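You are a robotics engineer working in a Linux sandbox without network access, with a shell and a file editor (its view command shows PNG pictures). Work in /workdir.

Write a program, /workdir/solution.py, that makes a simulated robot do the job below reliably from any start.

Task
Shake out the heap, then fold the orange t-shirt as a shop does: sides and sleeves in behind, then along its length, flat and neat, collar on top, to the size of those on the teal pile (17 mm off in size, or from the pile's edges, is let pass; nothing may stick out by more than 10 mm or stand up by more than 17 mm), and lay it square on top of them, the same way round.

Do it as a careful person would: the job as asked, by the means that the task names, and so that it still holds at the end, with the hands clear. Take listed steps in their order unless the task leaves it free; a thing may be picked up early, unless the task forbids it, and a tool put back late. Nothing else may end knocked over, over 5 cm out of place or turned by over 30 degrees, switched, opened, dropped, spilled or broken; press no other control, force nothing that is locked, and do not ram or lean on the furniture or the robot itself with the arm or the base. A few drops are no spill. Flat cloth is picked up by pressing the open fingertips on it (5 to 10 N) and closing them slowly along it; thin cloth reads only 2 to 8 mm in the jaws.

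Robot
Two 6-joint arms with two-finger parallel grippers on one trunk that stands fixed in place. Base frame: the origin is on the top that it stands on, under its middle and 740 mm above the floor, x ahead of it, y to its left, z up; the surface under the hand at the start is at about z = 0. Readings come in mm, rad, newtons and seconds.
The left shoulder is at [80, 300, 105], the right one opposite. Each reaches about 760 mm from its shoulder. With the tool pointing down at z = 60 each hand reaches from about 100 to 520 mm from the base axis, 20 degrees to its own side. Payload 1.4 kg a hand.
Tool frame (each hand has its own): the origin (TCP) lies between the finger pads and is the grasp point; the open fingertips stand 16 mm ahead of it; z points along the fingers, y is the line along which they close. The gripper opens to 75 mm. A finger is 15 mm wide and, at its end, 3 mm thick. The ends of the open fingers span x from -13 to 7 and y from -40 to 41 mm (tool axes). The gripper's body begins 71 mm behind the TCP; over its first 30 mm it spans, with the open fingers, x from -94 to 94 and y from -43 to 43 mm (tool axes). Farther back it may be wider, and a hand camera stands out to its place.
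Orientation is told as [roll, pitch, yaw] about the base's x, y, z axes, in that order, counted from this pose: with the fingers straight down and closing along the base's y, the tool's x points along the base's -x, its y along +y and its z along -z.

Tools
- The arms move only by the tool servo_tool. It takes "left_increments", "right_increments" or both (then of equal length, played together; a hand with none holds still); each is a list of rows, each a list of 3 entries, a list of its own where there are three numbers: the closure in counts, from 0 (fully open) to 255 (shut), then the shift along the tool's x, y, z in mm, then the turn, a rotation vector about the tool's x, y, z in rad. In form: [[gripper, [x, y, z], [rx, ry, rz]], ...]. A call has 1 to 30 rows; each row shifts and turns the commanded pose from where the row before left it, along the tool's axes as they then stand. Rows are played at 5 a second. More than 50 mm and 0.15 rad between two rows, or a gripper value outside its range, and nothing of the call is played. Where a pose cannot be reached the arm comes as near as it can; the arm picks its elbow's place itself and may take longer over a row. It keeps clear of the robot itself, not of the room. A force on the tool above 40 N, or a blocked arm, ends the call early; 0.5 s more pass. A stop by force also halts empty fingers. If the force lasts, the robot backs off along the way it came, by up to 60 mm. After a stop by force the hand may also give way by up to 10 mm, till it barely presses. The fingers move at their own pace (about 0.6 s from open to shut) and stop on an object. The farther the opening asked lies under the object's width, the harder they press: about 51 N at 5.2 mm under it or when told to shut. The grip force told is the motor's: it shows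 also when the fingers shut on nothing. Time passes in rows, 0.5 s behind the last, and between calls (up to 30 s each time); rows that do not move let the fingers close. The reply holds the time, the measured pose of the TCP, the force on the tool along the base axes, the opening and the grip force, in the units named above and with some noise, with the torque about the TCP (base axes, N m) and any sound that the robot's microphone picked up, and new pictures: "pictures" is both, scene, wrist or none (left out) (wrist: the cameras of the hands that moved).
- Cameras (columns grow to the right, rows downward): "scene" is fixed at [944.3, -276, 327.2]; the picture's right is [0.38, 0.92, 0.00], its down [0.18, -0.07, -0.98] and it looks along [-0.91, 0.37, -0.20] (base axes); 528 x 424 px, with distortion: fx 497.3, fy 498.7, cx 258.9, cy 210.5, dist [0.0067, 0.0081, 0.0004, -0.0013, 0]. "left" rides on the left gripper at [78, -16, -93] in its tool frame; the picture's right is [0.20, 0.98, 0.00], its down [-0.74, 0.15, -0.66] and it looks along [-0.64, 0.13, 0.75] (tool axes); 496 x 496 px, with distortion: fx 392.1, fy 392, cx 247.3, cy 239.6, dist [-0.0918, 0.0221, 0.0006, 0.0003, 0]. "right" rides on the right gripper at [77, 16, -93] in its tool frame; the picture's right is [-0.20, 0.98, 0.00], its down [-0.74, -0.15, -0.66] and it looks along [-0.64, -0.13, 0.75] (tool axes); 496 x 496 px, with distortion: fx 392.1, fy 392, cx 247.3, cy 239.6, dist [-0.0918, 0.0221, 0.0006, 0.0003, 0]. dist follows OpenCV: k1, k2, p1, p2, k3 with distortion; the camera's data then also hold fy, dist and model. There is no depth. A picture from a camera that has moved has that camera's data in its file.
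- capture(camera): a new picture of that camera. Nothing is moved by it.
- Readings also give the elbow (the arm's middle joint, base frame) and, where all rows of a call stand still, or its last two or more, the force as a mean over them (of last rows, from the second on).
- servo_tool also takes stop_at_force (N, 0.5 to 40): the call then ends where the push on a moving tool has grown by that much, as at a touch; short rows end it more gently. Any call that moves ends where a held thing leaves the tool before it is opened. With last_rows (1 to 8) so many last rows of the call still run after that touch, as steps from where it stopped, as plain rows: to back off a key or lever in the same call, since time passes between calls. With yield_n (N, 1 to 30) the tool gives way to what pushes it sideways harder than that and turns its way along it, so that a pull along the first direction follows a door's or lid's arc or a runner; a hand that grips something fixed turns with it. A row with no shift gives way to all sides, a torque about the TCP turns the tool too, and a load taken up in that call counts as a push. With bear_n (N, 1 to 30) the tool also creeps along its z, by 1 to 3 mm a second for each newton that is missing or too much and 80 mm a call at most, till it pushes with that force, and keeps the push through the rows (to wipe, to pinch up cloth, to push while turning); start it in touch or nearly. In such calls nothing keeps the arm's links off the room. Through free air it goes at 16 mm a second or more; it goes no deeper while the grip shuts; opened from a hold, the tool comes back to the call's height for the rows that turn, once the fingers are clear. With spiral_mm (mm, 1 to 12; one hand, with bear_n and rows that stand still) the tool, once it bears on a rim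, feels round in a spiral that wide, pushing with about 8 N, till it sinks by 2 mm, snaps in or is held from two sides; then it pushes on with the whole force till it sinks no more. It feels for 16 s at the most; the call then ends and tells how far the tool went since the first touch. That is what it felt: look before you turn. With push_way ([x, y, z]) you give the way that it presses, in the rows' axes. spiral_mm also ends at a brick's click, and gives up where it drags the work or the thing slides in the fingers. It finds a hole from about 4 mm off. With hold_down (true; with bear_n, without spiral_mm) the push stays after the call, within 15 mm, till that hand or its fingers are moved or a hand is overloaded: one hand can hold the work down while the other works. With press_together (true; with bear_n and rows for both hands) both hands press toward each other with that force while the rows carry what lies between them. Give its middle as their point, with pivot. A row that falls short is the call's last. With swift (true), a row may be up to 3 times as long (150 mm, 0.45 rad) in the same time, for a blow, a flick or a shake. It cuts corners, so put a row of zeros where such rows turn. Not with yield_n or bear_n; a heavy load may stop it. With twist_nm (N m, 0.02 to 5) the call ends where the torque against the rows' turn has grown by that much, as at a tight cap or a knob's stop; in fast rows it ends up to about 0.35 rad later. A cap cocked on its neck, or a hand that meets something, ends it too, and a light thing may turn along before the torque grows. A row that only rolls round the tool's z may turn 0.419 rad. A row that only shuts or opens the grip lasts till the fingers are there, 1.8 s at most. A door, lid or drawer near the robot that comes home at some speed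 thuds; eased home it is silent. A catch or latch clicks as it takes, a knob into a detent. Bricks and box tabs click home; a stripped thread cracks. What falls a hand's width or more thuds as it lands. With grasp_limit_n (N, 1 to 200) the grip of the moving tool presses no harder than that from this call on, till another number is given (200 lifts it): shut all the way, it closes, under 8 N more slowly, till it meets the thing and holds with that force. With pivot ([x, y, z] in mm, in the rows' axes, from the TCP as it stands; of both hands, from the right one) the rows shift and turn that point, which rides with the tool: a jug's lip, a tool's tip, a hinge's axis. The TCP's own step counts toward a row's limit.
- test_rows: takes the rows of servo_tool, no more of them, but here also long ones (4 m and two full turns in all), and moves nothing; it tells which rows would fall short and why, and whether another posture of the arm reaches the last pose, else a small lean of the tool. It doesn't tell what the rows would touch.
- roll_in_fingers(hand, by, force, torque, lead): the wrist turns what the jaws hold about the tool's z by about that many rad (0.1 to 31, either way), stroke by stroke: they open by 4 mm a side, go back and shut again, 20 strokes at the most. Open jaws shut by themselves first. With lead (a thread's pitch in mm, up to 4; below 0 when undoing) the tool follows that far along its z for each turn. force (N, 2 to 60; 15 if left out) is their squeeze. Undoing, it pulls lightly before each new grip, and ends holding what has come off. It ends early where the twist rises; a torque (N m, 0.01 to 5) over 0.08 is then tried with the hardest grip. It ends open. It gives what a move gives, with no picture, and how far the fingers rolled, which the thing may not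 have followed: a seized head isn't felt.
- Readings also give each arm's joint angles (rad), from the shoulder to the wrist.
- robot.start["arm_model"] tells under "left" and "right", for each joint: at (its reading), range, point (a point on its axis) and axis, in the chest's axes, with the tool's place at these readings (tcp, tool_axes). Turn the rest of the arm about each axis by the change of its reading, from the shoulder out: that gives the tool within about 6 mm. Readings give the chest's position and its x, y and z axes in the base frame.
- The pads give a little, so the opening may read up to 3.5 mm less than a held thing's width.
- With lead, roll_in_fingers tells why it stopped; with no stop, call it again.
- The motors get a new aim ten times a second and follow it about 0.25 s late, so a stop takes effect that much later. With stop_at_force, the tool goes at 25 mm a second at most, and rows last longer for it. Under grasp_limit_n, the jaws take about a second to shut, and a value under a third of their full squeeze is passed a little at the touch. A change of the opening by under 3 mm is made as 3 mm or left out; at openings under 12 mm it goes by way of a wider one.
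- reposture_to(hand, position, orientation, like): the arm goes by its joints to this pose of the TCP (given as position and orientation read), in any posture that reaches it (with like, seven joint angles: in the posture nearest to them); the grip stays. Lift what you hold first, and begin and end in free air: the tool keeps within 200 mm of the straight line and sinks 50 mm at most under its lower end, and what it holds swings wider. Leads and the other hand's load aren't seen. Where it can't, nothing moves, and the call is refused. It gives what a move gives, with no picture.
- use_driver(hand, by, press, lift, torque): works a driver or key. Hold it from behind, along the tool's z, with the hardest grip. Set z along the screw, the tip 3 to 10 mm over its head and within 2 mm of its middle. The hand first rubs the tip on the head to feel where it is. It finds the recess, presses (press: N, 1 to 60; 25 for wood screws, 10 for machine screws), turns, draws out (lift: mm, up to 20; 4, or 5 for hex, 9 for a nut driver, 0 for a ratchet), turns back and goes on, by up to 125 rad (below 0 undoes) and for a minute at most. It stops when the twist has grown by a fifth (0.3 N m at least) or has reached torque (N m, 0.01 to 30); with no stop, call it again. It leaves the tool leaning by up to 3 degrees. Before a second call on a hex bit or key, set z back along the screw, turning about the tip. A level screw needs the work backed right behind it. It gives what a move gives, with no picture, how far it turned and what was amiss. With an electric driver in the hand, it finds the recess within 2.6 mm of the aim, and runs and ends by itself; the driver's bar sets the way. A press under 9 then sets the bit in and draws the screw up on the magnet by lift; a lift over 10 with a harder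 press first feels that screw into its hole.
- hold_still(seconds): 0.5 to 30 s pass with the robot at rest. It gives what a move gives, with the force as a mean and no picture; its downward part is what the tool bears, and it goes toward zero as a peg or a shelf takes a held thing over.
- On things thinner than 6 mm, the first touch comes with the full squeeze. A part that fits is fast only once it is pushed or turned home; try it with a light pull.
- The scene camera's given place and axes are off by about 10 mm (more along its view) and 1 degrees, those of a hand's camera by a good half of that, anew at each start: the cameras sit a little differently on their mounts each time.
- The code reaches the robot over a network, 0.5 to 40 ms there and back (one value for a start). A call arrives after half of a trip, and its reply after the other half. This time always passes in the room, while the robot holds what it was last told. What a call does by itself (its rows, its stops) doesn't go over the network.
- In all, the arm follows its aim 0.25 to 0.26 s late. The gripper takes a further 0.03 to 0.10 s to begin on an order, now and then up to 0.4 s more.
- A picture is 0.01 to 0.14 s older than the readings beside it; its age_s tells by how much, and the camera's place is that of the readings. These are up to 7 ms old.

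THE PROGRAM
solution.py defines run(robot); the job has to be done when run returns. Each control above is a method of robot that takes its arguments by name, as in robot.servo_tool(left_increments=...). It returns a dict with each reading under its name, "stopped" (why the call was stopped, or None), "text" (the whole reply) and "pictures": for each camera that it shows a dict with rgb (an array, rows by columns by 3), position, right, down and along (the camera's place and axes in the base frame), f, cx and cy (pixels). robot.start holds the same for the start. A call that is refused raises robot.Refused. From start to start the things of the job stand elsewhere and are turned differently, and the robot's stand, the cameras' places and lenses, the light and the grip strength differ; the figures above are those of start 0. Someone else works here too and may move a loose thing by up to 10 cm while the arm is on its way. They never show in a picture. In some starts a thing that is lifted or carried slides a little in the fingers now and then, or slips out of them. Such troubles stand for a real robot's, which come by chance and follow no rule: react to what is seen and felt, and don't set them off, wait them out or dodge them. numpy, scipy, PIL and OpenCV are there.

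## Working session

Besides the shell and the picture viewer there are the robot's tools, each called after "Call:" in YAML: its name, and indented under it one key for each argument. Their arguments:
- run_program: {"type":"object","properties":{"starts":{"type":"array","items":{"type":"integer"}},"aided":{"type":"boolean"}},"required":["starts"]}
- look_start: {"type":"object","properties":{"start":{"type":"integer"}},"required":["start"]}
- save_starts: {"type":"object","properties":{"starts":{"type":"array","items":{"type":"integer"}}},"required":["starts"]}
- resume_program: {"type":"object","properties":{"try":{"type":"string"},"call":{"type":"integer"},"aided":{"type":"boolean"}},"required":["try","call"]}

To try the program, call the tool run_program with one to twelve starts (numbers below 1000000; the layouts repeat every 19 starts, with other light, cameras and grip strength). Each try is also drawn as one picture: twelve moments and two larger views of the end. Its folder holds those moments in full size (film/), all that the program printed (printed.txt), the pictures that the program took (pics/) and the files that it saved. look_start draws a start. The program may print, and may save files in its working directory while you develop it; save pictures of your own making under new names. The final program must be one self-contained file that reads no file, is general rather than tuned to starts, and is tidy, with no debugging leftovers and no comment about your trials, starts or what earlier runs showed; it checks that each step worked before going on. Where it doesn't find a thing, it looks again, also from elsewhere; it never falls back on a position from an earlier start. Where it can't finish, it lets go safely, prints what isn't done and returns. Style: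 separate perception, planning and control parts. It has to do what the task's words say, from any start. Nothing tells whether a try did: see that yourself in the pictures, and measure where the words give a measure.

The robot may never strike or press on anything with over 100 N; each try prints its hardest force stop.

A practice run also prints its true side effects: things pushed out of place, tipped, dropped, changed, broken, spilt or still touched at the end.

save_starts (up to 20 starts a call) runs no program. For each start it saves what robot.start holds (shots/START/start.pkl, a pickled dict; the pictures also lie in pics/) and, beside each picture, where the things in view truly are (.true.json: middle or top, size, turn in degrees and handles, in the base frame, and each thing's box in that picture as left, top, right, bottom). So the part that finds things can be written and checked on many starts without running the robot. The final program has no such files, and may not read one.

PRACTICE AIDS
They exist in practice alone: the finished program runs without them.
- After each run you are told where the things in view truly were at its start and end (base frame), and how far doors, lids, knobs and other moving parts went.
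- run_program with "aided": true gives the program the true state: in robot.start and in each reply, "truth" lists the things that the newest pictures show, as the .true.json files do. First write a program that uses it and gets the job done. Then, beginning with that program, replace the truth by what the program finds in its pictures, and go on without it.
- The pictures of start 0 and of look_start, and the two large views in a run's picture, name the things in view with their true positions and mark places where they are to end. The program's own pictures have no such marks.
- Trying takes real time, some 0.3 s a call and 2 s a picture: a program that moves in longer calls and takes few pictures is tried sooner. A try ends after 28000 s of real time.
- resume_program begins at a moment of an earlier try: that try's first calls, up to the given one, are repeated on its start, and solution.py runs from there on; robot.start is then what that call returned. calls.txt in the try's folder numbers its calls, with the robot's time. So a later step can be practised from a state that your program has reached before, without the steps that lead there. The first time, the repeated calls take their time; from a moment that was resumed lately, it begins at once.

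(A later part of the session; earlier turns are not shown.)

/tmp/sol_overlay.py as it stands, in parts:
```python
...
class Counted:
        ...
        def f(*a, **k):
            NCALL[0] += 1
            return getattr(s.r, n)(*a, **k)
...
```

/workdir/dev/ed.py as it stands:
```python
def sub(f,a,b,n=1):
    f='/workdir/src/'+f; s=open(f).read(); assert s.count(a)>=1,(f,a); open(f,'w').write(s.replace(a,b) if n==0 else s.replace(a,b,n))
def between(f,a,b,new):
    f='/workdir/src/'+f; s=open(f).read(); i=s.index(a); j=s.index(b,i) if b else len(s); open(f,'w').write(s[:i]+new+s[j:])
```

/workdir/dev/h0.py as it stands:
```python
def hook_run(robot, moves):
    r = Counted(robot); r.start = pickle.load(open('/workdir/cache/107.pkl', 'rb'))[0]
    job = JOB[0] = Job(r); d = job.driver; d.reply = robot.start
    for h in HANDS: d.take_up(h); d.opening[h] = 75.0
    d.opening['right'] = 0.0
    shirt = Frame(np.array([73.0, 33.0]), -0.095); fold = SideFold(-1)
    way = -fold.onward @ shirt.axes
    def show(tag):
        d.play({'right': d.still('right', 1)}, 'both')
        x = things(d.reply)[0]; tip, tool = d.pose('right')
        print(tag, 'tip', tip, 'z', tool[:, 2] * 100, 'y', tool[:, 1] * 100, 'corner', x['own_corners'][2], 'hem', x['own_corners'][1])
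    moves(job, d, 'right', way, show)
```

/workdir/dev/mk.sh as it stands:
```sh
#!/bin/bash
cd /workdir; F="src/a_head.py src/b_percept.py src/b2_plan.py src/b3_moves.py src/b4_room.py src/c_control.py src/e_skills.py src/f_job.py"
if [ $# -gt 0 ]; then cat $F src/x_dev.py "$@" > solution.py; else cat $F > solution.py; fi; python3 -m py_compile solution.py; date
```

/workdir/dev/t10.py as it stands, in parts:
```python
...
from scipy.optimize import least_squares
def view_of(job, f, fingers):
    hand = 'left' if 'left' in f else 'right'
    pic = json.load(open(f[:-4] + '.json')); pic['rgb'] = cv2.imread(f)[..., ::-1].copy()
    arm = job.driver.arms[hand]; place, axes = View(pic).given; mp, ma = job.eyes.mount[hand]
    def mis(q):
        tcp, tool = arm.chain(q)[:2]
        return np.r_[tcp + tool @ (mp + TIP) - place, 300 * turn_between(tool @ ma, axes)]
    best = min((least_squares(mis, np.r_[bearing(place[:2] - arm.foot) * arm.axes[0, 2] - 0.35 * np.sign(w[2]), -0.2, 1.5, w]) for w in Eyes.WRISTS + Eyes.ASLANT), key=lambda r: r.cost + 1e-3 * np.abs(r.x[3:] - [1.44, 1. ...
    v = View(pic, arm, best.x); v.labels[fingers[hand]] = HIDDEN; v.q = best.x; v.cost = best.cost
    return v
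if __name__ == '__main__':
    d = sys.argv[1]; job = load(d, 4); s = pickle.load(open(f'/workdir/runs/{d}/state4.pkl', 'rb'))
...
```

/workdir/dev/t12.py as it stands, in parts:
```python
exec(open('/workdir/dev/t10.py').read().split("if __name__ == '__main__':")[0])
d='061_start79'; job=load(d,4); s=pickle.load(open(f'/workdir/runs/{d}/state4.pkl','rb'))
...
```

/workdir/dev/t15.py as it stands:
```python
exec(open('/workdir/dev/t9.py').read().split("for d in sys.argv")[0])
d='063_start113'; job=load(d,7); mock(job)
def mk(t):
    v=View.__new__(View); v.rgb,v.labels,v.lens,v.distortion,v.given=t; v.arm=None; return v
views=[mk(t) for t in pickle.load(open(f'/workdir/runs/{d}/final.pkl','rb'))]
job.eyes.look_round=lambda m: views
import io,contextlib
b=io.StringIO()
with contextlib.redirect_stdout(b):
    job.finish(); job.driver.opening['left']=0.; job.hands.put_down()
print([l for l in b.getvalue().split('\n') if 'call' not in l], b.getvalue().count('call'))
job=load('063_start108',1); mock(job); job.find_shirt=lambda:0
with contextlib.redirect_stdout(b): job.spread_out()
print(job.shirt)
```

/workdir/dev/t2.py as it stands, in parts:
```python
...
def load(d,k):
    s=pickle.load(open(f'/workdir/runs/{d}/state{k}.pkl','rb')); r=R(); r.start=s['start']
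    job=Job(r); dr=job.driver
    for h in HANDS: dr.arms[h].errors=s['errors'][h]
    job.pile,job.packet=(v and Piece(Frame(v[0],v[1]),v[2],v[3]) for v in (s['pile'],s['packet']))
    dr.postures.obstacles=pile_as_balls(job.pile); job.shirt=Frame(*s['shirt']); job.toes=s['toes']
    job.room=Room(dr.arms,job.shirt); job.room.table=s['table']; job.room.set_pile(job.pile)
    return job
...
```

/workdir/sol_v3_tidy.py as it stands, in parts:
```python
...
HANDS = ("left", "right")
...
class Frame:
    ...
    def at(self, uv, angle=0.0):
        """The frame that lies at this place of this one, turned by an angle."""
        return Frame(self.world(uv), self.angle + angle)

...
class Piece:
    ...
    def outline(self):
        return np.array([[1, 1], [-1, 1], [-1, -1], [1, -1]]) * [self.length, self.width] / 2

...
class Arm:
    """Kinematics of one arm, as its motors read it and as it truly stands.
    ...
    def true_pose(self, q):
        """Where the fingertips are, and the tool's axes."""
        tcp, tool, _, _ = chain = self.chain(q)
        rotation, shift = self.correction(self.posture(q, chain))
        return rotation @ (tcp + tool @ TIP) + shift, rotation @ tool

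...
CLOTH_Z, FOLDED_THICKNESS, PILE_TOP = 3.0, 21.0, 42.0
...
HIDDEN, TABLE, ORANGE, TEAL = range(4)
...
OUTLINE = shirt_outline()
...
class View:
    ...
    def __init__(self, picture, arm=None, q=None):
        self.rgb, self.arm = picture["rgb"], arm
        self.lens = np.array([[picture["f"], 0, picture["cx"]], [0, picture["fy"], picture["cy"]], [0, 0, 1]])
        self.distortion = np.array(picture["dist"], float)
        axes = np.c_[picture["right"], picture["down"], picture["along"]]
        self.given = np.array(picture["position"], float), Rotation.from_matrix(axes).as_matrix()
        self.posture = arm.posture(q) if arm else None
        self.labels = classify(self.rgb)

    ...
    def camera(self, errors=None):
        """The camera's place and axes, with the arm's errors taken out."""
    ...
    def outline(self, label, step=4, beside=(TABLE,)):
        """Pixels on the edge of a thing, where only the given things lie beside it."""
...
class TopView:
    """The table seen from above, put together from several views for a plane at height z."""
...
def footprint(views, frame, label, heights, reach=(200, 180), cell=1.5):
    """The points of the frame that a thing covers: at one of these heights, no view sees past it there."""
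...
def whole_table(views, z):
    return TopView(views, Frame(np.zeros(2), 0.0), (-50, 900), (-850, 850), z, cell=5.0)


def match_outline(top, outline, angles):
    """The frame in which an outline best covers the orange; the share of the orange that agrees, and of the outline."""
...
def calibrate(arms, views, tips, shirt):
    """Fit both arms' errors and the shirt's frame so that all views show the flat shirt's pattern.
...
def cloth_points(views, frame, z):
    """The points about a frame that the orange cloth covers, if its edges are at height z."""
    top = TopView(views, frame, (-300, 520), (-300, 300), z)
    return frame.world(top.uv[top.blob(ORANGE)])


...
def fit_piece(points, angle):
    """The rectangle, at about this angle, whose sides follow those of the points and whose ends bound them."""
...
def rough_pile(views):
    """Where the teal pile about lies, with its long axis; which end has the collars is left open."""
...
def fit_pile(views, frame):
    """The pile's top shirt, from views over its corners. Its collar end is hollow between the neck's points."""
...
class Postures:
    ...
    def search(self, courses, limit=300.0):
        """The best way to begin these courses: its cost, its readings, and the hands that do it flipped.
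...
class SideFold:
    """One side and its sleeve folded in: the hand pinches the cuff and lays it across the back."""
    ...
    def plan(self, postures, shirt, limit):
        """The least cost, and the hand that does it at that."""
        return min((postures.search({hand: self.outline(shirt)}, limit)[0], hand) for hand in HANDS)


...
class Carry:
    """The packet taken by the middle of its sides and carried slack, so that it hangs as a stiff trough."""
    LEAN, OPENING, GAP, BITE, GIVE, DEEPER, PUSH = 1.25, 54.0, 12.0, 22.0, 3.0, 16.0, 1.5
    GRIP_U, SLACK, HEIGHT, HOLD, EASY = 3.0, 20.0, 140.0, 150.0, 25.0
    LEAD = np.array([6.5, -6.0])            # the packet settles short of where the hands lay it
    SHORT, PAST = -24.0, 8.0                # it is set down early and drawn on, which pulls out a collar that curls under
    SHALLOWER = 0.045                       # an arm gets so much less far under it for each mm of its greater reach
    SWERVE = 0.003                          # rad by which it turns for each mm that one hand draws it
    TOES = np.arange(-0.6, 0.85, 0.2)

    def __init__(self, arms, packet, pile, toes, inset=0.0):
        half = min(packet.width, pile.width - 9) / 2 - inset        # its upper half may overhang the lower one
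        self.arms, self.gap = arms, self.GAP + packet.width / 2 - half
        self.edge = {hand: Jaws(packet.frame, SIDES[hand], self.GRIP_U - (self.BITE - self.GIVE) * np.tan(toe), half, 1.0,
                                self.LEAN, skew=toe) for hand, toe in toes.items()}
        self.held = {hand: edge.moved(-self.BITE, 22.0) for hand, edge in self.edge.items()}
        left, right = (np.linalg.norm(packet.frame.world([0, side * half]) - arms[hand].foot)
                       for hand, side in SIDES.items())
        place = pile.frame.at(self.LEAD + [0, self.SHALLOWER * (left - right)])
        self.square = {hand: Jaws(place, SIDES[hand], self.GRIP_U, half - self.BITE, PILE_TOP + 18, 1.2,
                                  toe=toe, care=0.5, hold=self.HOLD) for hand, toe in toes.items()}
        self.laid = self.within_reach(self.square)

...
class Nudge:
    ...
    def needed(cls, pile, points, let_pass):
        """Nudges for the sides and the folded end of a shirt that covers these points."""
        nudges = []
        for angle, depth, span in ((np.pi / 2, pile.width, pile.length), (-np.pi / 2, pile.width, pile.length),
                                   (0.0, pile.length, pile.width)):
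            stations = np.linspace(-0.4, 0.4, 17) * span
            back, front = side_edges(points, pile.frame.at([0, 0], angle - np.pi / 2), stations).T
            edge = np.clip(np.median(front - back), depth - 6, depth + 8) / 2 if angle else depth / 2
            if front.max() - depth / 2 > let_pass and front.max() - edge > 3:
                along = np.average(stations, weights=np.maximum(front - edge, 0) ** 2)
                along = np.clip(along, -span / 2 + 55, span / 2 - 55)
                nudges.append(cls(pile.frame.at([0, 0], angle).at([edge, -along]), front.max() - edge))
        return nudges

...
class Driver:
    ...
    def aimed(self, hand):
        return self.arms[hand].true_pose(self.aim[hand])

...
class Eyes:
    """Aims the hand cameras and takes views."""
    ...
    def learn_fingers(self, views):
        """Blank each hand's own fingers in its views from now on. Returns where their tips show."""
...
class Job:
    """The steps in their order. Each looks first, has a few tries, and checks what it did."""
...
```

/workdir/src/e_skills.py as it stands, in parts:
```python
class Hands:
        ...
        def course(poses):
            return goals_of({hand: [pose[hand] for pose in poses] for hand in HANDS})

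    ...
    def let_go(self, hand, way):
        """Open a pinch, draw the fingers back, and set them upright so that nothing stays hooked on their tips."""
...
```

```bash
cd /workdir; cat dev/t2.py | head -40; cat > dev/t16.py <<'E'
import sys, json, glob, pickle, os
exec(open('/workdir/sol_v3_tidy.py').read())
from scipy.optimize import least_squares
np.set_printoptions(precision=1, suppress=True, linewidth=200)
class R:
    start = pickle.load(open('/workdir/cache/107.pkl', 'rb'))[0]; Refused = KeyError
src = open('/workdir/dev/t10.py').read(); exec(src[src.index('def view_of'):src.index("if __name__ == '__main__'")])
d = sys.argv[1]; job = Job(R); arms = job.driver.arms
files = sorted(glob.glob(f'/workdir/runs/{d}/pics/*.png')); num = [int(os.path.basename(f)[:3]) for f in files]
files = [f for f, n in zip(files, num) if 'scene' not in f and n > 0]
none = {h: np.zeros((496, 496), bool) for h in HANDS}
pose = [np.array(json.load(open(f[:-4] + '.json'))['position']) for f in files]
keep = [f for k, f in enumerate(files) if not any(np.linalg.norm(pose[k] - pose[j]) < 3 for j in range(k + 1, min(k + 3, len(files))))]
V = {int(os.path.basename(f)[:3]): view_of(job, f, none) for f in keep}
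early = [v for n, v in V.items() if n < 95]
shirt = match_outline(whole_table(early, CLOTH_Z), OUTLINE, np.radians(np.arange(-180, 180, 4)))[0]
shirt, mis = calibrate(arms, early, job.eyes.learn_fingers(early), shirt)
for v in V.values():
    v.labels[job.eyes.fingers['left' if v.arm is arms['left'] else 'right']] = HIDDEN
pickle.dump(({h: arms[h].errors for h in HANDS}, job.eyes.fingers, (shirt.origin, shirt.angle)), open(f'/tmp/cal_{d}.pkl', 'wb'))
def aim(v):
    p, a = v.camera(); r = a @ Eyes.FREE_RAY; return (p[:2] - r[:2] * p[2] / r[2])
ns = sorted(V); wr = {n: np.round(V[n].q[3:5], 1).tolist() for n in ns}
rounds = [ns[k:k + 4] for k in range(len(ns) - 3) if abs(V[ns[k]].q[4] - 0.85) < 0.12 and abs(V[ns[k + 1]].q[3] - 1.2) < 0.12 and abs(V[ns[k+2]].q[4] - 1.55) < 0.12]
print(d, 'misfit', round(mis, 2), 'rounds', [r[0] for r in rounds]); ims = []
def top(views, frame, z):
    im = TopView(views, frame, (-160, 160), (-140, 140), z, 1.0).rgb.copy()
    for v in (-94.5, 94.5): im[::6, int(v + 140)] = (0, 0, 255)
    for u in (-114.5, 114.5): im[int(u + 160), ::6] = (0, 0, 255)
    return im
def extent(p):
    rows = [p[np.abs(p[:, 0] - u) < 4, 1] for u in (-85, -40, 0, 40, 85)]; cols = [p[np.abs(p[:, 1] - v) < 4, 0] for v in (-70, 0, 70)]
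    return 'u %.0f %.0f v %.0f %.0f' % (p[:, 0].min(), p[:, 0].max(), p[:, 1].min(), p[:, 1].max()), [(int(r.min()), int(r.max())) for r in rows if len(r)], [(int(r.min()), int(r.max())) for r in cols if len(r)]
pile = None
for r in rounds:
    views = [V[n] for n in r]
    uv = footprint(views, pile.frame, ORANGE, np.arange(PILE_TOP + 6, PILE_TOP + 30, 4)) if pile else []
    if len(uv) > 5000:
        print('  final', r[0], *extent(uv))
        if r is rounds[-1]: ims += [top(views, pile.frame, 60), top(views, pile.frame, 36)]
    else:
        pile = fit_pile(views, rough_pile(views)); last = r[-1]; print('  pile', r[0], pile.frame.origin, round(pile.frame.angle, 2), round(pile.length), round(pile.width)); pim = top(views, pile.frame, 36)
first_final = next(r[0] for r in rounds if r[0] > last)
pk = [n for n in ns if last < n < first_final][-3:]
pk = [n for n in pk if np.linalg.norm(aim(V[n]) - aim(V[pk[-1]])) < 60]
views = [V[n] for n in pk]; fr = match_outline(whole_table(views, 12.0), 0.95 * pile.outline, np.radians(np.arange(-50, 30, 4)))[0]
packet = fit_piece(cloth_points(views, fr, 12.0), fr.angle); print('  packet', pk, packet.frame.origin, round(packet.frame.angle, 2), round(packet.length), round(packet.width))
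cv2.imwrite(f'/tmp/m_{d[-3:]}.png', np.hstack([top(views, packet.frame, 15), pim] + ims)[..., ::-1])
E
nproc; for s in 119 120 122 123 124 125 126 127 128 129 130; do OMP_NUM_THREADS=1 OPENBLAS_NUM_THREADS=1 python3 dev/t16.py 064_start$s > /tmp/o$s.txt 2>&1 & done; wait; cat /tmp/o1[123]?.txt | cut -c1-200; python3 - <<'E'
import cv2, numpy as np
cv2.imwrite('/workdir/tmp.png', np.vstack([cv2.imread(f'/tmp/m_{s}.png') for s in (120,123,124,126)]))
E
```

```text
import pickle,glob,sys,time
exec(open('/workdir/solution.py').read())
np.set_printoptions(precision=2,suppress=True,linewidth=200)
class R: pass
def load(d,k):
    s=pickle.load(open(f'/workdir/runs/{d}/state{k}.pkl','rb')); r=R(); r.start=s['start']
    job=Job(r); dr=job.driver
    for h in HANDS: dr.arms[h].errors=s['errors'][h]
    job.pile,job.packet=(v and Piece(Frame(v[0],v[1]),v[2],v[3]) for v in (s['pile'],s['packet']))
    dr.postures.obstacles=pile_as_balls(job.pile); job.shirt=Frame(*s['shirt']); job.toes=s['toes']
    job.room=Room(dr.arms,job.shirt); job.room.table=s['table']; job.room.set_pile(job.pile)
    return job
if __name__=='__main__':
    job=load('054_start90',1); dr=job.driver; P=dr.postures
    sl=Slide(Frame(np.array([322.,-93]),-0.14),Frame(np.array([322.,-11]),0.06),{'left':(np.array([177.,126]),np.pi/2),'right':(np.array([-142.,126]),np.pi/2)},3.)
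    dr.aim={h:Arm.PARK for h in HANDS}
    ends=job.hands.prepare(sl.outline()); print(ends)
    best=None
    for x in range(60,400,20):
        for y in range(-400,0,20):
            q=job.eyes.posture_for('left',np.array([x,y],float),Eyes.WRISTS[1]); e=np.linalg.norm(dr.arms['left'].true_pose(q)[0]-[175.9,-161.9,302.5])
            if best is None or e<best[0]: best=e,q,x,y
    print(best)
    for start in ({'left':best[1],'right':Arm.PARK},{h:Arm.PARK for h in HANDS}):
        routes,miss=P.transit(ends,start,73.); print(miss)
        for a,b in zip(routes['left'],routes['right']):
            L,Rr=Body(dr.arms['left'],a),Body(dr.arms['right'],b)
            gap=(np.linalg.norm(L.balls[:,None]-Rr.balls,axis=2)-Body.RADII[:,None]-Body.RADII).min()
            print(a,b,L.tip.round(),Rr.tip.round(),round(gap))
2
064_start119 misfit 0.33 rounds [93, 253, 299]
  pile 93 [353.2 366.7] 0.04 233 189
  pile 253 [356.5 367. ] 0.04 231 188
  final 299 u -120 110 v -96 88 [(-91, 88), (-94, 85), (-94, 84), (-90, 82), (-87, 79)] [(-108, 107), (-107, 110), (-108, 107)]
  packet [266, 273] [377.6  28.6] -0.57 230 180
064_start120 misfit 0.36 rounds [98, 280, 327, 344, 361, 377]
  pile 98 [401.4 426. ] -0.0 227 191
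  pile 280 [399.2 425.9] -0.01 229 191
  final 327 u -118 102 v -93 99 [(-91, 96), (-93, 99), (-90, 93), (-84, 93), (-81, 90)] [(-105, 89), (-107, 98), (-104, 101)]
  final 344 u -118 102 v -94 96 [(-93, 96), (-94, 94), (-90, 93), (-85, 93), (-82, 91)] [(-105, 89), (-105, 98), (-105, 101)]
  final 361 u -118 100 v -94 98 [(-91, 97), (-94, 96), (-88, 94), (-85, 93), (-81, 91)] [(-105, 88), (-105, 97), (-107, 100)]
  final 377 u -118 102 v -94 99 [(-91, 97), (-94, 99), (-88, 93), (-84, 91), (-82, 91)] [(-105, 89), (-105, 100), (-107, 101)]
  packet [294, 301] [411.1  -7. ] -0.76 229 186
064_start122 misfit 0.34 rounds [94, 246, 290, 307]
  pile 94 [392.4 449.2] -0.4 227 190
  pile 246 [392.8 448.7] -0.4 228 190
  final 290 u -120 115 v -98 99 [(-94, 99), (-93, 97), (-90, 93), (-85, 94), (-85, 87)] [(-110, 97), (-107, 110), (-108, 115)]
  final 307 u -119 116 v -98 99 [(-94, 99), (-93, 97), (-90, 93), (-85, 93), (-85, 87)] [(-110, 97), (-105, 110), (-107, 115)]
  packet [260, 264] [398.2  -5.2] -0.68 234 183
064_start123 misfit 0.36 rounds [94, 245, 289, 305, 321]
  pile 94 [276.4 439.9] 0.63 227 190
  pile 245 [276.4 439.8] 0.63 229 190
  final 289 u -110 116 v -78 100 [(-73, 100), (-78, 99), (-76, 99), (-72, 97), (-72, 96)] [(-95, 115), (-96, 115), (-108, 109)]
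  final 305 u -112 115 v -76 102 [(-73, 102), (-76, 100), (-76, 99), (-72, 99), (-72, 96)] [(-98, 113), (-98, 113), (-111, 109)]
  final 321 u -112 116 v -76 102 [(-75, 102), (-76, 100), (-76, 99), (-73, 97), (-72, 96)] [(-96, 115), (-98, 115), (-110, 109)]
  packet [259, 263] [400.6  -4.9] -0.4 229 175
064_start124 misfit 0.32 rounds [95, 283, 316, 362, 380]
  pile 95 [299.8 386.4] -0.44 229 188
  pile 283 [299.9 386.5] -0.45 229 188
  pile 316 [299.9 386.2] -0.45 229 188
  final 362 u -124 98 v -93 102 [(-91, 96), (-85, 99), (-81, 102), (-73, 100), (-63, 99)] [(-110, 64), (-110, 98), (-117, 94)]
  final 380 u -122 98 v -96 94 [(-94, 91), (-90, 93), (-87, 94), (-81, 88), (-72, 90)] [(-117, 95), (-113, 98), (-116, 94)]
  packet [330, 337] [384.    0.3] -0.64 222 182
064_start125 misfit 0.33 rounds [95, 271, 315]
  pile 95 [374.5 357.1] 0.37 227 190
  pile 271 [374.3 357. ] 0.36 228 190
  final 315 u -114 116 v -88 99 [(-84, 94), (-87, 99), (-88, 94), (-87, 94), (-85, 84)] [(-101, 109), (-102, 116), (-104, 116)]
  packet [285, 289] [418.9 -41.4] -0.6 226 180
064_start126 misfit 0.32 rounds [94, 241, 285, 303]
  pile 94 [404.3 512.8] -0.28 226 190
  pile 241 [404.  513.8] -0.27 227 189
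  final 285 u -122 97 v -99 93 [(-93, 93), (-99, 91), (-91, 90), (-84, 88), (-85, 84)] [(-111, 97), (-108, 94), (-107, 88)]
  final 303 u -124 98 v -98 96 [(-91, 96), (-96, 91), (-91, 93), (-85, 91), (-84, 85)] [(-110, 97), (-108, 95), (-108, 91)]
  packet [253, 257] [419.4  42.5] -0.72 227 178
064_start127 misfit 0.35 rounds [89, 275, 321]
  pile 89 [298.3 378.8] -0.22 229 190
  pile 275 [298.4 378.5] -0.21 229 190
  final 321 u -122 110 v -96 87 [(-91, 87), (-96, 84), (-96, 87), (-94, 87), (-91, 84)] [(-105, 106), (-108, 110), (-105, 107)]
  packet [287, 295] [416.9   4.7] -0.78 231 178
064_start128 misfit 0.33 rounds [89, 295, 338, 354]
  pile 89 [388.4 287.5] 0.14 230 191
  pile 295 [388.4 288. ] 0.14 230 191
  final 338 u -116 114 v -88 98 [(-84, 96), (-88, 94), (-87, 91), (-84, 90), (-81, 84)] [(-101, 109), (-101, 113), (-105, 110)]
  final 354 u -116 114 v -88 98 [(-84, 96), (-88, 96), (-85, 96), (-84, 91), (-82, 85)] [(-102, 109), (-101, 112), (-105, 110)]
  packet [309, 313] [438.5 -41.2] -0.55 226 178
064_start129 misfit 0.32 rounds [93, 270, 317]
  pile 93 [344.1 421.1] 0.55 230 191
  pile 270 [344.3 421. ] 0.55 230 191
  final 317 u -118 116 v -92 100 [(-84, 99), (-91, 99), (-87, 96), (-82, 94), (-78, 90)] [(-105, 109), (-104, 116), (-108, 112)]
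  packet [284, 291] [410.5 -29.3] 0.22 229 183
064_start130 misfit 0.36 rounds [79, 320, 365, 384, 403, 422]
  pile 79 [222.1  77.5] 1.05 228 191
  pile 320 [221.8  77.7] 1.05 227 191
  final 365 u -113 116 v -96 90 [(-84, 87), (-94, 90), (-94, 88), (-88, 84), (-82, 82)] [(-98, 116), (-101, 115), (-98, 115)]
  final 384 u -113 116 v -96 96 [(-84, 88), (-96, 90), (-94, 96), (-88, 85), (-82, 84)] [(-99, 116), (-101, 116), (-99, 115)]
  final 403 u -113 118 v -96 98 [(-84, 88), (-96, 91), (-94, 97), (-88, 85), (-82, 84)] [(-99, 118), (-101, 116), (-98, 116)]
  final 422 u -113 120 v -96 93 [(-84, 90), (-94, 91), (-96, 90), (-88, 87), (-82, 85)] [(-99, 119), (-101, 116), (-99, 116)]
  packet [332, 335, 339] [ 436.9 -166.8] -0.55 236 177
```

View /workdir/tmp.png

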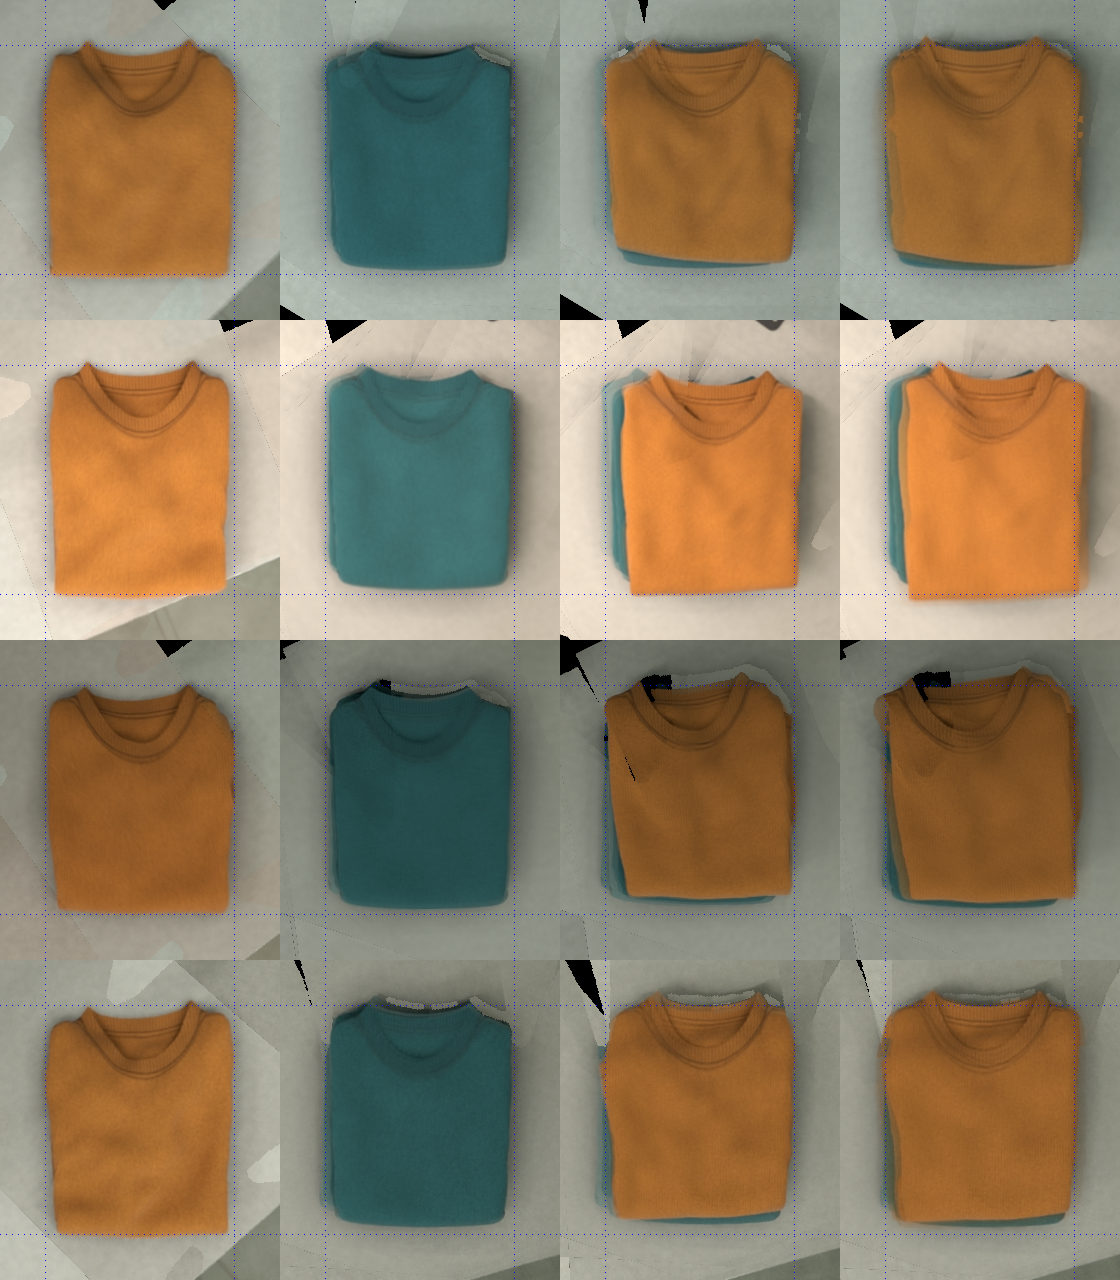

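```bash
cd /workdir; for b in 052 054 055 060 061 062 063; do f=$(ls -d runs/${b}_* | head -1); echo "== $b $(grep -hE '^    (LEAD|SHORT, PAST|SHALLOWER) ' $f/solution.py | cut -c5-42 | tr -s ' ' | tr '\n' ';') $(grep -E '^Carry\.' $f/solution.py | cut -c1-100 | tr '\n' ';')"; python3 dev/fin.py $b | awk '{print $1 % 19, $0}' | sed -E 's/top .*//' | cut -c1-150; done
```

```text
== 052 LEAD = np.array([8.0, -6.0]) ;SHALLOWER = 0.045 ; 
2 59 ['223x187'] [0.8, 0.0] [7.6, 7.4] | L [ -6  -4  -1  -2] c(  2  -0) a-0.0 | F [ -0  -0  -1  -0] c(  0   0) a 1.1 | F [ -0  -0   0  -0] c(  0  -0) 
3 60 ['227x181'] [0.4, 0.2] [6.2, 8.3] | L [ -4  -6   4  -5] c( -0  -4) a-0.0 | F [ -2  -1   2  -5] c(  0  -4) a-2.7 | F [  0  -1   2  -5] c( -0  -4) 
5 62 ['226x184'] [0.4, 0.0] [53.8, 53.8] [7.4, 7.8] | L [-13 -10   1   0] c(  1  -0) a-0.0 | F [ -7  -8   1  -1] c( -0  -1) a 0.9 | F [ -7  -8   1  -1
6 63 ['222x188'] [0.6, 0.2] [6.1, 8.3] | L [-18  -5   0   7] c(  7   3) a 4.1 | F [ -8  -2   0   4] c(  3   2) a 4.2 | F [ -4  -4   0   7] c(  0   3) 
7 64 ['224x176'] [0.8, 0.0] [8.0, 8.8] | L [-11 -14  -1  -6] c( -2  -3) a-0.0 | F [ -0 -10   0  -8] c( -4  -4) a-0.0 | F [  1 -10   0  -8] c( -5  -4) 
10 67 ['219x189'] [0.8, -0.4] [8.3, 7.8] | L [  4 -10   9   3] c( -7  -3) a-9.1 | F [  6  -6  10   3] c( -6  -4) a-8.0 | F [  6  -6   8   3] c( -6  -2
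11 68 ['223x184'] [0.2, 0.4] [6.2, 8.5] | L [ -5   1  -5  14] c(  3  10) a 4.5 | F [ -2   2  -5  11] c(  2   8) a 1.6 | F [ -2   2  -4   6] c(  2   5)
12 69 ['226x177'] [0.8, 0.0] [7.9, 8.6] | L [ -8  -2   2   3] c(  3   1) a 6.3 | F [ -0   1   2   3] c(  1   1) a 5.0 
13 70 ['226x178'] [0.8, 0.0] [7.3, 8.7] | L [ -0  -4   1  -7] c( -2  -4) a-1.2 | F [  4   1   2  -7] c( -2  -5) a-3.8 
16 73 ['224x182'] [0.0, 0.2] [8.7, 7.8] | L [-10   0  -3  15] c(  6   9) a 1.6 | F [ -4   0  -2  15] c(  2   8) a-0.0 | F [ -2   0   2  10] c(  1   4)
17 74 ['224x180'] [0.8, 0.0] [7.0, 6.6] | L [-16  -5  -2   2] c(  5   2) a 4.6 | F [ -8  -0  -2   2] c(  4   2) a 2.6 | F [-10  -0  -0   4] c(  4   2)
18 75 ['214x186'] [0.4, 0.0] [7.3, 8.2] | L [ -6  -5  10  -4] c(  1  -8) a-7.1 | F [ -2  -0  12  -4] c(  1  -8) a-6.1 | F [ -2  -0   8  -4] c(  1  -6)
== 054 LEAD = np.array([9.0, -6.0]) ;SHALLOWER = 0.045 ; 
0 76 ['227x184'] [0.8, 0.0] [7.0, 8.4] | L [-12 -13   2   2] c( -0   0) a-1.6 | F [ -4 -10   2   0] c( -3  -1) a-0.8 | F [ -3 -10   3   0] c( -4  -2) 
1 77 ['220x182'] [0.8, 0.0] [7.0, 8.1] | L [ -6 -10  -6   2] c( -2   4) a-0.0 | F [ -2  -6  -6   4] c( -2   5) a-0.0 
3 79 ['221x178'] [0.4, 0.2] [7.6, 7.6] | L [ -4  -7   0  -4] c( -1  -2) a-2.2 | F [ -3  -4   4  -6] c( -0  -5) a-2.9 
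4 80 ['224x175'] [0.8, -0.2] [8.2, 7.1] | L [ -1 -15   0   1] c( -7   0) a-5.6 | F [  2 -12  -2   1] c( -7   2) a-6.1 | F [  2 -12  -1   1] c( -7   1)
8 84 ['224x178'] [0.8, 0.0] [7.9, 8.6] | L [-21  10  12  -4] c( 15  -8) a 5.0 | F [-18  12  10  -1] c( 15  -6) a 6.3 | F [-15   8   1   5] c( 12   2) 
9 85 ['221x177'] [0.2, 0.4] [7.4, 7.7] | L [ -9  -2 -11   4] c(  3   7) a-0.0 | F [ -8   0 -10   5] c(  4   7) a-0.0 
10 86 ['217x188'] [0.8, -0.4] [6.8, 8.0] | L [  4 -12   2   2] c( -8   0) a-3.2 | F [  6 -10   4   0] c( -8  -2) a-2.9 
12 88 ['224x178'] [0.8, 0.0] [6.8, 8.5] | L [ -3 -13  -2   2] c( -5   2) a 2.2 | F [  0 -10  -3  -3] c( -5   0) a 0.9 | F [  2 -10  -4   0] c( -6   2)
14 90 [] None  |  
15 91 ['227x184'] [0.2, 0.4] [7.7, 8.0] | L [ -8  -8  -4  12] c(  0   8) a-4.8 | F [ -4  -2  -4   7] c(  1   6) a-1.8 | F [ -4  -4  -4   6] c(  0   5)
16 92 ['228x183'] [0.0, 0.2] [7.7, 7.3] | L [ -9   0  -4   6] c(  5   5) a-0.0 | F [ -4   4  -2   7] c(  4   5) a-0.0 | F [ -4   4  -2   7] c(  4   5)
18 94 ['215x188'] [0.4, 0.0] [6.2, 8.1] | L [-16  -2   9  -4] c(  7  -7) a-0.9 | F [ -6   1  12  -6] c(  4  -9) a-2.2 | F [ -6   1   9  -6] c(  4  -8)
== 055 LEAD = np.array([9.0, -6.0]) ;SHALLOWER = 0.045 ; 
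6 63 ['222x186'] [0.6, 0.2] [6.1, 7.2] | L [-23  -8   1   5] c(  8   2) a 0.9 | F [-17  -5   1  -1] c(  6  -1) a-0.0 
0 76 ['225x187'] [0.8, 0.0] [6.7, 7.5] | L [ -6  -8   0   6] c( -1   3) a-0.0 | F [ -2  -4  -2   4] c( -1   3) a-0.0 
1 77 ['217x188'] [0.8, 0.0] [7.8, 4.7] [7.5, 8.6] | L [ -2  -8  -2   6] c( -2   4) a 1.7 | F [ -1  -6  -2   6] c( -2   4) a-0.0 
3 79 ['226x182'] [0.4, 0.2] [7.9, 9.2] | L [ -2  -5   0  -2] c( -2  -1) a 0.8 | F [ -2  -2   2  -5] c(  0  -4) a 2.2 | F [  1  -2   0  -4] c( -2  -2) 
4 80 ['226x178'] [0.8, -0.2] [7.3, 8.8] | L [ -7  -8   4  -5] c( -0  -4) a-0.0 | F [ -4  -4  -1  -2] c( -0  -0) a-0.0 
8 84 ['226x182'] [0.8, 0.0] [8.2, 8.2] | L [ -4  -4  -2  -2] c(  0  -0) a-0.0 | F [ -2  -1  -4   2] c(  0   3) a-1.8 | F [  0  -1  -4   2] c( -0   3) 
9 85 ['226x172'] [0.2, 0.4] [7.7, 8.0] | L [-10  -4  -4   4] c(  3   4) a-3.2 | F [ -8   0  -6  -0] c(  4   2) a-1.7 | F [ -2  -1  -4  -2] c(  0   1) 
10 86 ['218x178'] [0.8, -0.6] [7.8, 7.6] | L [  0 -16  -9   3] c( -8   6) a 1.7 | F [  6 -12  -8   0] c( -9   4) a-3.2 
12 88 ['223x180'] [0.8, 0.0] [7.3, 9.0] | L [ -3 -16 -10   6] c( -6   8) a-0.0 | F [  0 -13  -5   5] c( -6   5) a-0.0 | F [  2 -13  -5   6] c( -7   6)
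14 90 ['216x187'] [0.2, 0.0] [5.9, 7.7] | L [-20  -2  -2   4] c(  8   3) a-0.0 | F [-12   0  -0  -1] c(  6  -0) a 2.3 | F [-10  -1  -2   0] c(  5   1)
15 91 ['226x191'] [0.2, 0.4] [8.4, 7.7] | L [-10  -6   6  13] c(  2   3) a-2.4 | F [ -2  -4  10   8] c( -1  -0) a-4.8 | F [ -2  -4   8   8] c( -1   0)
16 92 ['215x184'] [0.0, 0.2] [7.7, 6.6] | L [-14  -2  -2   6] c(  6   4) a-0.0 | F [ -8  -1   0   7] c(  3   3) a-0.0 | F [ -8  -1  -1   4] c(  3   2)
== 060 LEAD = np.array([9.0, -6.0]) ;SHORT, PAST = -24.0, 8.0 ;SHALLOWER = 0.045 ; 
2 59 ['224x186'] [0.8, 0.0] [6.3, 8.0] | L [  0  -3  -1   6] c( -2   3) a 3.4 | F [  2  -3   2   4] c( -2   1) a 2.9 | F [  4  -3   0   6] c( -3   2) 
5 62 ['225x180'] [0.4, 0.0] [8.6, 8.2] | L [ -4  -6  -0  -2] c( -2  -1) a-0.0 | F [ -0  -4  -0  -1] c( -2  -0) a-0.0 | F [  1  -4  -0   0] c( -2   0) 
6 63 ['226x182'] [0.6, 0.2] [7.9, 7.9] | L [-11  -4  -4   5] c(  4   4) a 0.8 | F [ -6  -4  -2   2] c(  2   2) a 0.8 | F [ -6  -2  -2   4] c(  2   3) 
17 74 ['228x184'] [0.8, 0.0] [7.2, 7.2] | L [-13   2   2   5] c(  7   1) a 4.1 | F [ -7   4   1   6] c(  6   3) a 4.3 
0 76 ['224x184'] [0.8, 0.0] [7.2, 8.4] | L [ -2  -7   2  -2] c( -3  -2) a-0.0 | F [ -2  -4   0   0] c( -1   0) a-0.0 
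1 77 ['228x184'] [0.8, 0.0] [7.5, 8.8] | L [  1  -4  -1   1] c( -2   1) a 1.2 | F [  2  -4  -1   1] c( -3   1) a 1.2 
3 79 ['216x183'] [0.4, 0.2] [7.9, 8.2] | L [-10  -4  -2  12] c(  3   7) a 4.4 | F [ -8   0  -2  13] c(  4   8) a 4.0 | F [ -8   2  -2  13] c(  5   8) 
10 86 ['218x184'] [0.8, -0.4] [8.4, 7.0] | L [  2 -15   0   4] c( -8   2) a 1.6 | F [  4 -14   2   4] c( -8   2) a-0.0 
12 88 ['224x180'] [0.8, 0.0] [7.2, 8.5] | L [ -6 -10  -4   5] c( -2   4) a 3.9 | F [  0  -6  -2   5] c( -3   4) a 3.6 | F [  3  -6  -4   8] c( -4   6)
14 90 ['217x177'] [0.4, 0.0] [7.7, 8.4] | L [-12  -4  -0   5] c(  4   3) a-1.7 | F [ -6  -4  -2  -1] c(  1   0) a-0.8 
15 91 ['229x190'] [0.2, 0.4] [8.0, 8.0] | L [ -4 -18   6  12] c( -8   2) a-3.2 | F [ -2 -14   6   8] c( -6   1) a-2.5 | F [ -2 -14   5  10] c( -6   2)
16 92 ['226x182'] [0.0, 0.2] [6.4, 7.7] | L [ -9  -1   4   2] c(  4  -0) a-0.0 | F [ -6   2   5  -4] c(  4  -4) a-0.0 | F [ -4   2   5  -2] c(  3  -4)
== 061 LEAD = np.array([9.0, -6.0]) ;SHORT, PAST = -24.0, 8.0 ;SHALLOWER = 0.045 ; 
6 63 ['228x182'] [0.6, 0.2] [7.9, 8.3] | L [-12   1   6  -1] c(  7  -3) a-0.0 | F [ -5   2   4  -4] c(  4  -4) a-0.0 | F [ -4   2   2   0] c(  3  -1) 
7 64 ['230x178'] [0.8, 0.0] [6.2, 8.2] | L [ -9   0   5  -8] c(  5  -6) a 3.3 | F [  2  -1   4  -8] c( -1  -6) a 2.4 | F [  2  -1   4  -6] c( -1  -5) 
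11 68 ['232x182'] [0.2, 0.4] [8.8, 7.6] | L [ -2  -6  -2   8] c( -2   6) a-1.7 | F [ -0  -2  -2   4] c( -1   3) a-1.0 
3 79 ['249x187'] None  |  
4 80 ['220x182'] [0.8, -0.2] [6.3, 8.2] | L [-14   2   4   1] c(  8  -1) a 4.0 | F [-14   6   0   4] c( 10   2) a 3.4 | F [-12   4   0   6] c(  8   2)
8 84 ['230x182'] [0.8, 0.0] [7.8, 7.4] | L [ -4   4   4   2] c(  4  -1) a-0.0 | F [ -2   5  -4   4] c(  3   4) a-0.0 
10 86 ['220x190'] [0.8, -0.4] [8.4, 5.0] [7.4, 8.0] | L [ -2 -10   6  -2] c( -4  -4) a-0.0 | F [  2  -8   8   0] c( -5  -4) a-0.0 
12 88 ['226x180'] [0.8, 0.0] [6.8, 8.3] | L [  0   0  -6  14] c(  0  10) a 5.4 | F [  3   2  -8  15] c( -0  11) a 6.4 | F [  3   2  -8  14] c( -0  10)
14 90 ['226x182'] [0.4, 0.0] [6.3, 8.8] | L [ -9   4   2   1] c(  6  -0) a-0.0 | F [ -4   5   2  -2] c(  5  -2) a-0.0 
15 91 ['229x187'] [0.2, 0.8] [8.8, 8.4] | L [-10   7   2  12] c(  8   5) a-4.0 | F [ -5   8   3   6] c(  7   2) a-3.2 
16 92 ['232x186'] [0.0, 0.2] [7.3, 7.7] | L [-12   2   4   6] c(  7   1) a-0.0 | F [ -9   6   5   1] c(  8  -2) a-0.0 | F [ -9   6   4   2] c(  8  -0)
18 94 ['233x178'] [0.4, 0.0] [7.0, 8.6] | L [ -5  -0   3  -8] c(  2  -5) a-1.3 | F [  1   1   3  -9] c(  0  -6) a-1.2 | F [  1   2   3  -9] c(  1  -6)
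== 062 LEAD = np.array([9.0, -6.0]) ;SHORT, PAST = -24.0, 8.0 ;SHALLOWER = 0.045 ; 
3 79 [] None  |  
== 063 LEAD = np.array([6.5, -6.0]) ;SHORT, PAST = -24.0, 8.0 ;SHALLOWER = 0.045 ; 
12 107 ['224x176'] [0.8, 0.0] [6.8, 8.6] | F [ -0  -0   0  -3] c(  0  -2) a-0.8 
13 108 ['228x178'] [0.8, 0.0] [8.1, 8.6] | F [  4   2   0  -5] c( -1  -3) a 3.7 
14 109 ['226x179'] [0.4, 0.0] [7.1, 8.2] | F [ -2  -1  -6   2] c(  0   4) a-0.0 | F [ -2  -1  -6   2] c(  0   4) a-0.0 
15 110 ['227x185'] [0.2, 0.8] [6.5, 6.1] | F [ -0   4   2  10] c(  2   4) a-0.8 
16 111 ['232x182'] [0.0, 0.2] [7.0, 8.3] | F [ -3   2   4   5] c(  2   0) a-0.0 | F [ -3   4   4   6] c(  3   1) a-0.0 | F [ -3   4   2   6] c(  3   2
17 112 ['230x178'] [0.8, 0.0] [7.8, 8.0] | F [ -2   2  -5   4] c(  2   4) a 0.8 
18 113 ['229x174'] [0.4, 0.0] [8.8, 8.0] | F [  5   0   8 -12] c( -2 -10) a-3.1 | F [  6   0   6 -14] c( -3 -10) a-1.1 | F [  6   0   6 -14] c( -3 -10
0 114 ['229x176'] [0.8, 0.0] [7.3, 8.2] | F [ -4   6  -2  -5] c(  6  -1) a 1.6 | F [ -4   6  -4  -4] c(  6   0) a 1.6 
1 115 ['226x184'] [0.8, 0.0] [7.6, 8.0] | F [  0   2   0  -2] c(  0  -1) a 3.2 
2 116 ['226x188'] [0.8, 0.0] [7.2, 7.6] | F [  1  -0   4   2] c( -1  -0) a-0.0 
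3 117 ['236x176'] [0.4, 0.2] [7.9, 8.2] | F [ -1   2   5  -6] c(  1  -6) a-0.0 | F [ -1   2   5  -5] c(  1  -5) a-0.0 | F [ -1   3   5  -4] c(  2  -4)
4 118 ['226x182'] [0.8, -0.2] [7.0, 5.6] | F [ -1   2  -0   5] c(  1   3) a-0.8 
```

```bash
cd /workdir; python3 - <<'E'
import sys; sys.path.insert(0,'/workdir/dev')
from ed import *
sub('b3_moves.py', '''    LEAD = np.array([6.5, -6.0])            # the packet settles short of where the hands lay it
''', '''    LEAD = np.array([8.0, -6.5])            # the packet settles short of where the hands lay it
    TRAIL = 10.0                            # and so much shorter for each rad by which a hand is toed back
''')
sub('b3_moves.py', '''        place = pile.frame.at(self.LEAD + [0, self.SHALLOWER * (left - right)])
''', '''        place = pile.frame.at(self.LEAD + [-self.TRAIL * min(0.0, *toes.values()), self.SHALLOWER * (left - right)])
''')
sub('b3_moves.py', '''        """Nudges for the sides and the folded end of a shirt that covers these points."""
''', '''        """Nudges for the sides and the folded end of a shirt: where it overhangs, or falls short across from there."""
''')
sub('b3_moves.py', '''            if front.max() - depth / 2 > let_pass and front.max() - edge > 3:
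''', '''            if max(front.max() - depth / 2, back.min() + depth / 2 - 3) > let_pass and front.max() - edge > 3:
''')
E
dev/mk.sh; diff sol_v3_tidy.py solution.py; cat dev/t9.py | head -30; timeout 250 python3 dev/t9.py 055_start88 2>&1 | tail -5; timeout 100 python3 dev/t15.py 2>&1 | tail -5; awk 'length>125' solution.py | wc -l
```

```text
960c960,961
<     LEAD = np.array([6.5, -6.0])            # the packet settles short of where the hands lay it
---
>     LEAD = np.array([8.0, -6.5])            # the packet settles short of where the hands lay it
>     TRAIL = 10.0                            # and so much shorter for each rad by which a hand is toed back
974c975
<         place = pile.frame.at(self.LEAD + [0, self.SHALLOWER * (left - right)])
---
>         place = pile.frame.at(self.LEAD + [-self.TRAIL * min(0.0, *toes.values()), self.SHALLOWER * (left - right)])
1076c1077
<         """Nudges for the sides and the folded end of a shirt that covers these points."""
---
>         """Nudges for the sides and the folded end of a shirt: where it overhangs, or falls short across from there."""
1083c1084
<             if front.max() - depth / 2 > let_pass and front.max() - edge > 3:
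---
>             if max(front.max() - depth / 2, back.min() + depth / 2 - 3) > let_pass and front.max() - edge > 3:
1582c1583
<         """Open a pinch and draw the fingers back out of the cloth."""
---
>         """Open a pinch, draw the fingers back, and set them upright so that nothing stays hooked on their tips."""
1585,1586c1586,1591
<         back = driver.aimed(hand)[0] + lifted(30 * way, 15)
<         driver.follow({hand: driver.straight(hand, back, 4) + driver.straight(hand, back + 50 * UP, 1)})
---
>         tip, tool = driver.aimed(hand)
>         back = tip + lifted(30 * way, 15)
>         rising = [Goal(back + up * UP, [(TOOL_Y, unit(tool[:, 1] * [1, 1, 1 - share]), 40),
>                                         (TOOL_Z, unit((1 - share) * tool[:, 2] - share * UP), 100)], 34.0)
>                   for up, share in zip((3, 6, 10, 15, 20, 30, 50), (0.25, 0.5, 0.75, 1, 1, 1, 1))]
>         driver.follow({hand: driver.straight(hand, back, 4) + rising})
exec(open('/workdir/dev/t2.py').read().split("if __name__")[0])
def mock(job):
    dr=job.driver
    def servo_tool(**k):
        r=dict(dr.reply); r['stopped']=None; r['text']=''
        for h in HANDS:
            r[h+'_joint angles']=np.insert(dr.aim[h],2,0.); r[h+'_gripper_width']=max(dr.opening[h],6.5)
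        print('   call',len(next(v for n,v in k.items() if 'incr' in n)),*[np.r_[job.pile.frame.local(dr.aimed(h)[0]),dr.aimed(h)[0][2]].round() for h in HANDS])
        return r
    dr.robot.servo_tool=servo_tool
    job.find_pile=lambda *a:0; job.find_packet=lambda:0
for d in sys.argv[1:]:
    job=load(d,6); mock(job); print(d); job.lay_on_pile()
   call 8 [ 4. 24. 63.] [ 24. -97.  63.]
   call 3 [-2. 27. 60.] [ 16. -95.  60.]
   call 11 [-2. 27. 60.] [  27. -139.  148.]
   call 6 [ 8. 58. 60.] [  27. -139.  148.]
   call 11 [-25.  89. 148.] [  27. -139.  148.]
["The shirt lies on the pile, 236 by 182 mm and at most 32 mm thick; its edges are at most 8 mm off the pile's.", ''] 12
Frame(origin=array([102.1 , -26.71]), angle=np.float64(0.10614222931277685))
0
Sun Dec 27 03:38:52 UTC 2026
```

```bash
cd /workdir; cat > dev/t17.py <<'E'
exec(open('/workdir/dev/t2.py').read().split("if __name__")[0])
import os
for d in sorted(glob.glob('/workdir/runs/06[13]_*')):
    d = os.path.basename(d)
    for k, side in ((2, -1), (3, 1)):
        job = load(d, k); dr = job.driver; P = dr.postures; fold = SideFold(side)
        cost, hand = fold.plan(P, job.shirt, 110.)
        if cost > 110: print(d, side, 'infeasible'); continue
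        _, q, job.hands.flipped = P.search({hand: fold.outline(job.shirt)})
        dr.aim = {h: Arm.PARK for h in HANDS}; dr.aim[hand] = q[hand]
        tip, tool = dr.aimed(hand)
        paths = P.follow({hand: fold.course(job.shirt, job.shirt, tool, tip[:2], fold.inner, 16)}, dr.aim)[0]
        dr.aim[hand] = q0 = paths[hand][-1][0]; out = []
        dr.play = lambda *a, **k: True
        def follow(c):
            p, miss, cost = P.follow(c, dr.aim); qs = np.array([q0] + [x[0] for x in p[hand]])
            out.extend([round(miss, 1), round(cost), round(np.abs(np.diff(qs, axis=0)).max(), 2), np.round(dr.arms[hand].true_pose(qs[-1])[1][2, 2], 2)])
        dr.follow = follow; job.hands.let_go(hand, -fold.onward @ job.shirt.axes)
        print(d[4:], side, hand[0], *out, end=' | ' if side < 0 else '\n')
E
timeout 280 python3 dev/t17.py
```

```text
start63 -1 r 0.2 9 0.14 -1.0 | start63 1 r 0.0 2 0.18 -1.0
start64 -1 r 0.1 7 0.21 -1.0 | start64 1 r 0.0 2 0.2 -1.0
start68 -1 r 0.2 9 0.12 -1.0 | start68 1 r 0.0 2 0.18 -1.0
start79 -1 r 0.0 2 0.19 -1.0 | start79 1 r 0.3 8 0.17 -1.0
start80 -1 r 0.2 9 0.14 -1.0 | start80 1 r 0.0 2 0.18 -1.0
start84 -1 l 0.0 2 0.17 -1.0 | start84 1 l 0.2 9 0.09 -1.0
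start86 -1 r 0.1 10 0.15 -1.0 | start86 1 l 0.1 6 0.2 -1.0
start88 -1 l 0.0 3 0.19 -1.0 | start88 1 l 0.2 8 0.18 -1.0
start90 -1 r 0.2 10 0.13 -1.0 | start90 1 r 0.0 2 0.17 -1.0
start91 -1 r 0.2 10 0.13 -1.0 | start91 1 r 0.0 2 0.18 -1.0
start92 -1 r 0.0 2 0.2 -1.0 | start92 1 r 0.1 7 0.21 -1.0
start94 -1 r 0.0 2 0.2 -1.0 | start94 1 r 0.1 8 0.18 -1.0
start107 -1 r 0.1 7 0.23 -1.0 | start107 1 l 0.2 9 0.13 -1.0
start108 -1 r 0.2 10 0.12 -1.0 | start108 1 r 0.0 2 0.17 -1.0
start109 -1 r 0.2 10 0.13 -1.0 | start109 1 r 0.0 2 0.18 -1.0
start110 -1 r 0.2 10 0.13 -1.0 | start110 1 r 0.0 2 0.18 -1.0
start111 -1 r 0.0 2 0.2 -1.0 | start111 1 r 0.1 5 0.09 -1.0
start112 -1 l 9.6 4 0.2 -1.0 | start112 1 l 0.2 8 0.16 -1.0
start113 -1 r 0.0 2 0.19 -1.0 | start113 1 r 0.1 7 0.2 -1.0
start114 -1 r 0.1 7 0.21 -1.0 | start114 1 l 0.2 9 0.1 -1.0
start115 -1 r 0.2 9 0.15 -1.0 | start115 1 r 0.0 2 0.18 -1.0
start116 -1 r 0.2 9 0.16 -1.0 | start116 1 r 0.0 2 0.18 -1.0
start117 -1 r 0.0 2 0.19 -1.0 | start117 1 r 0.3 8 0.18 -1.0
start118 -1 r 0.2 9 0.14 -1.0 | start118 1 l 0.1 8 0.17 -1.0
```

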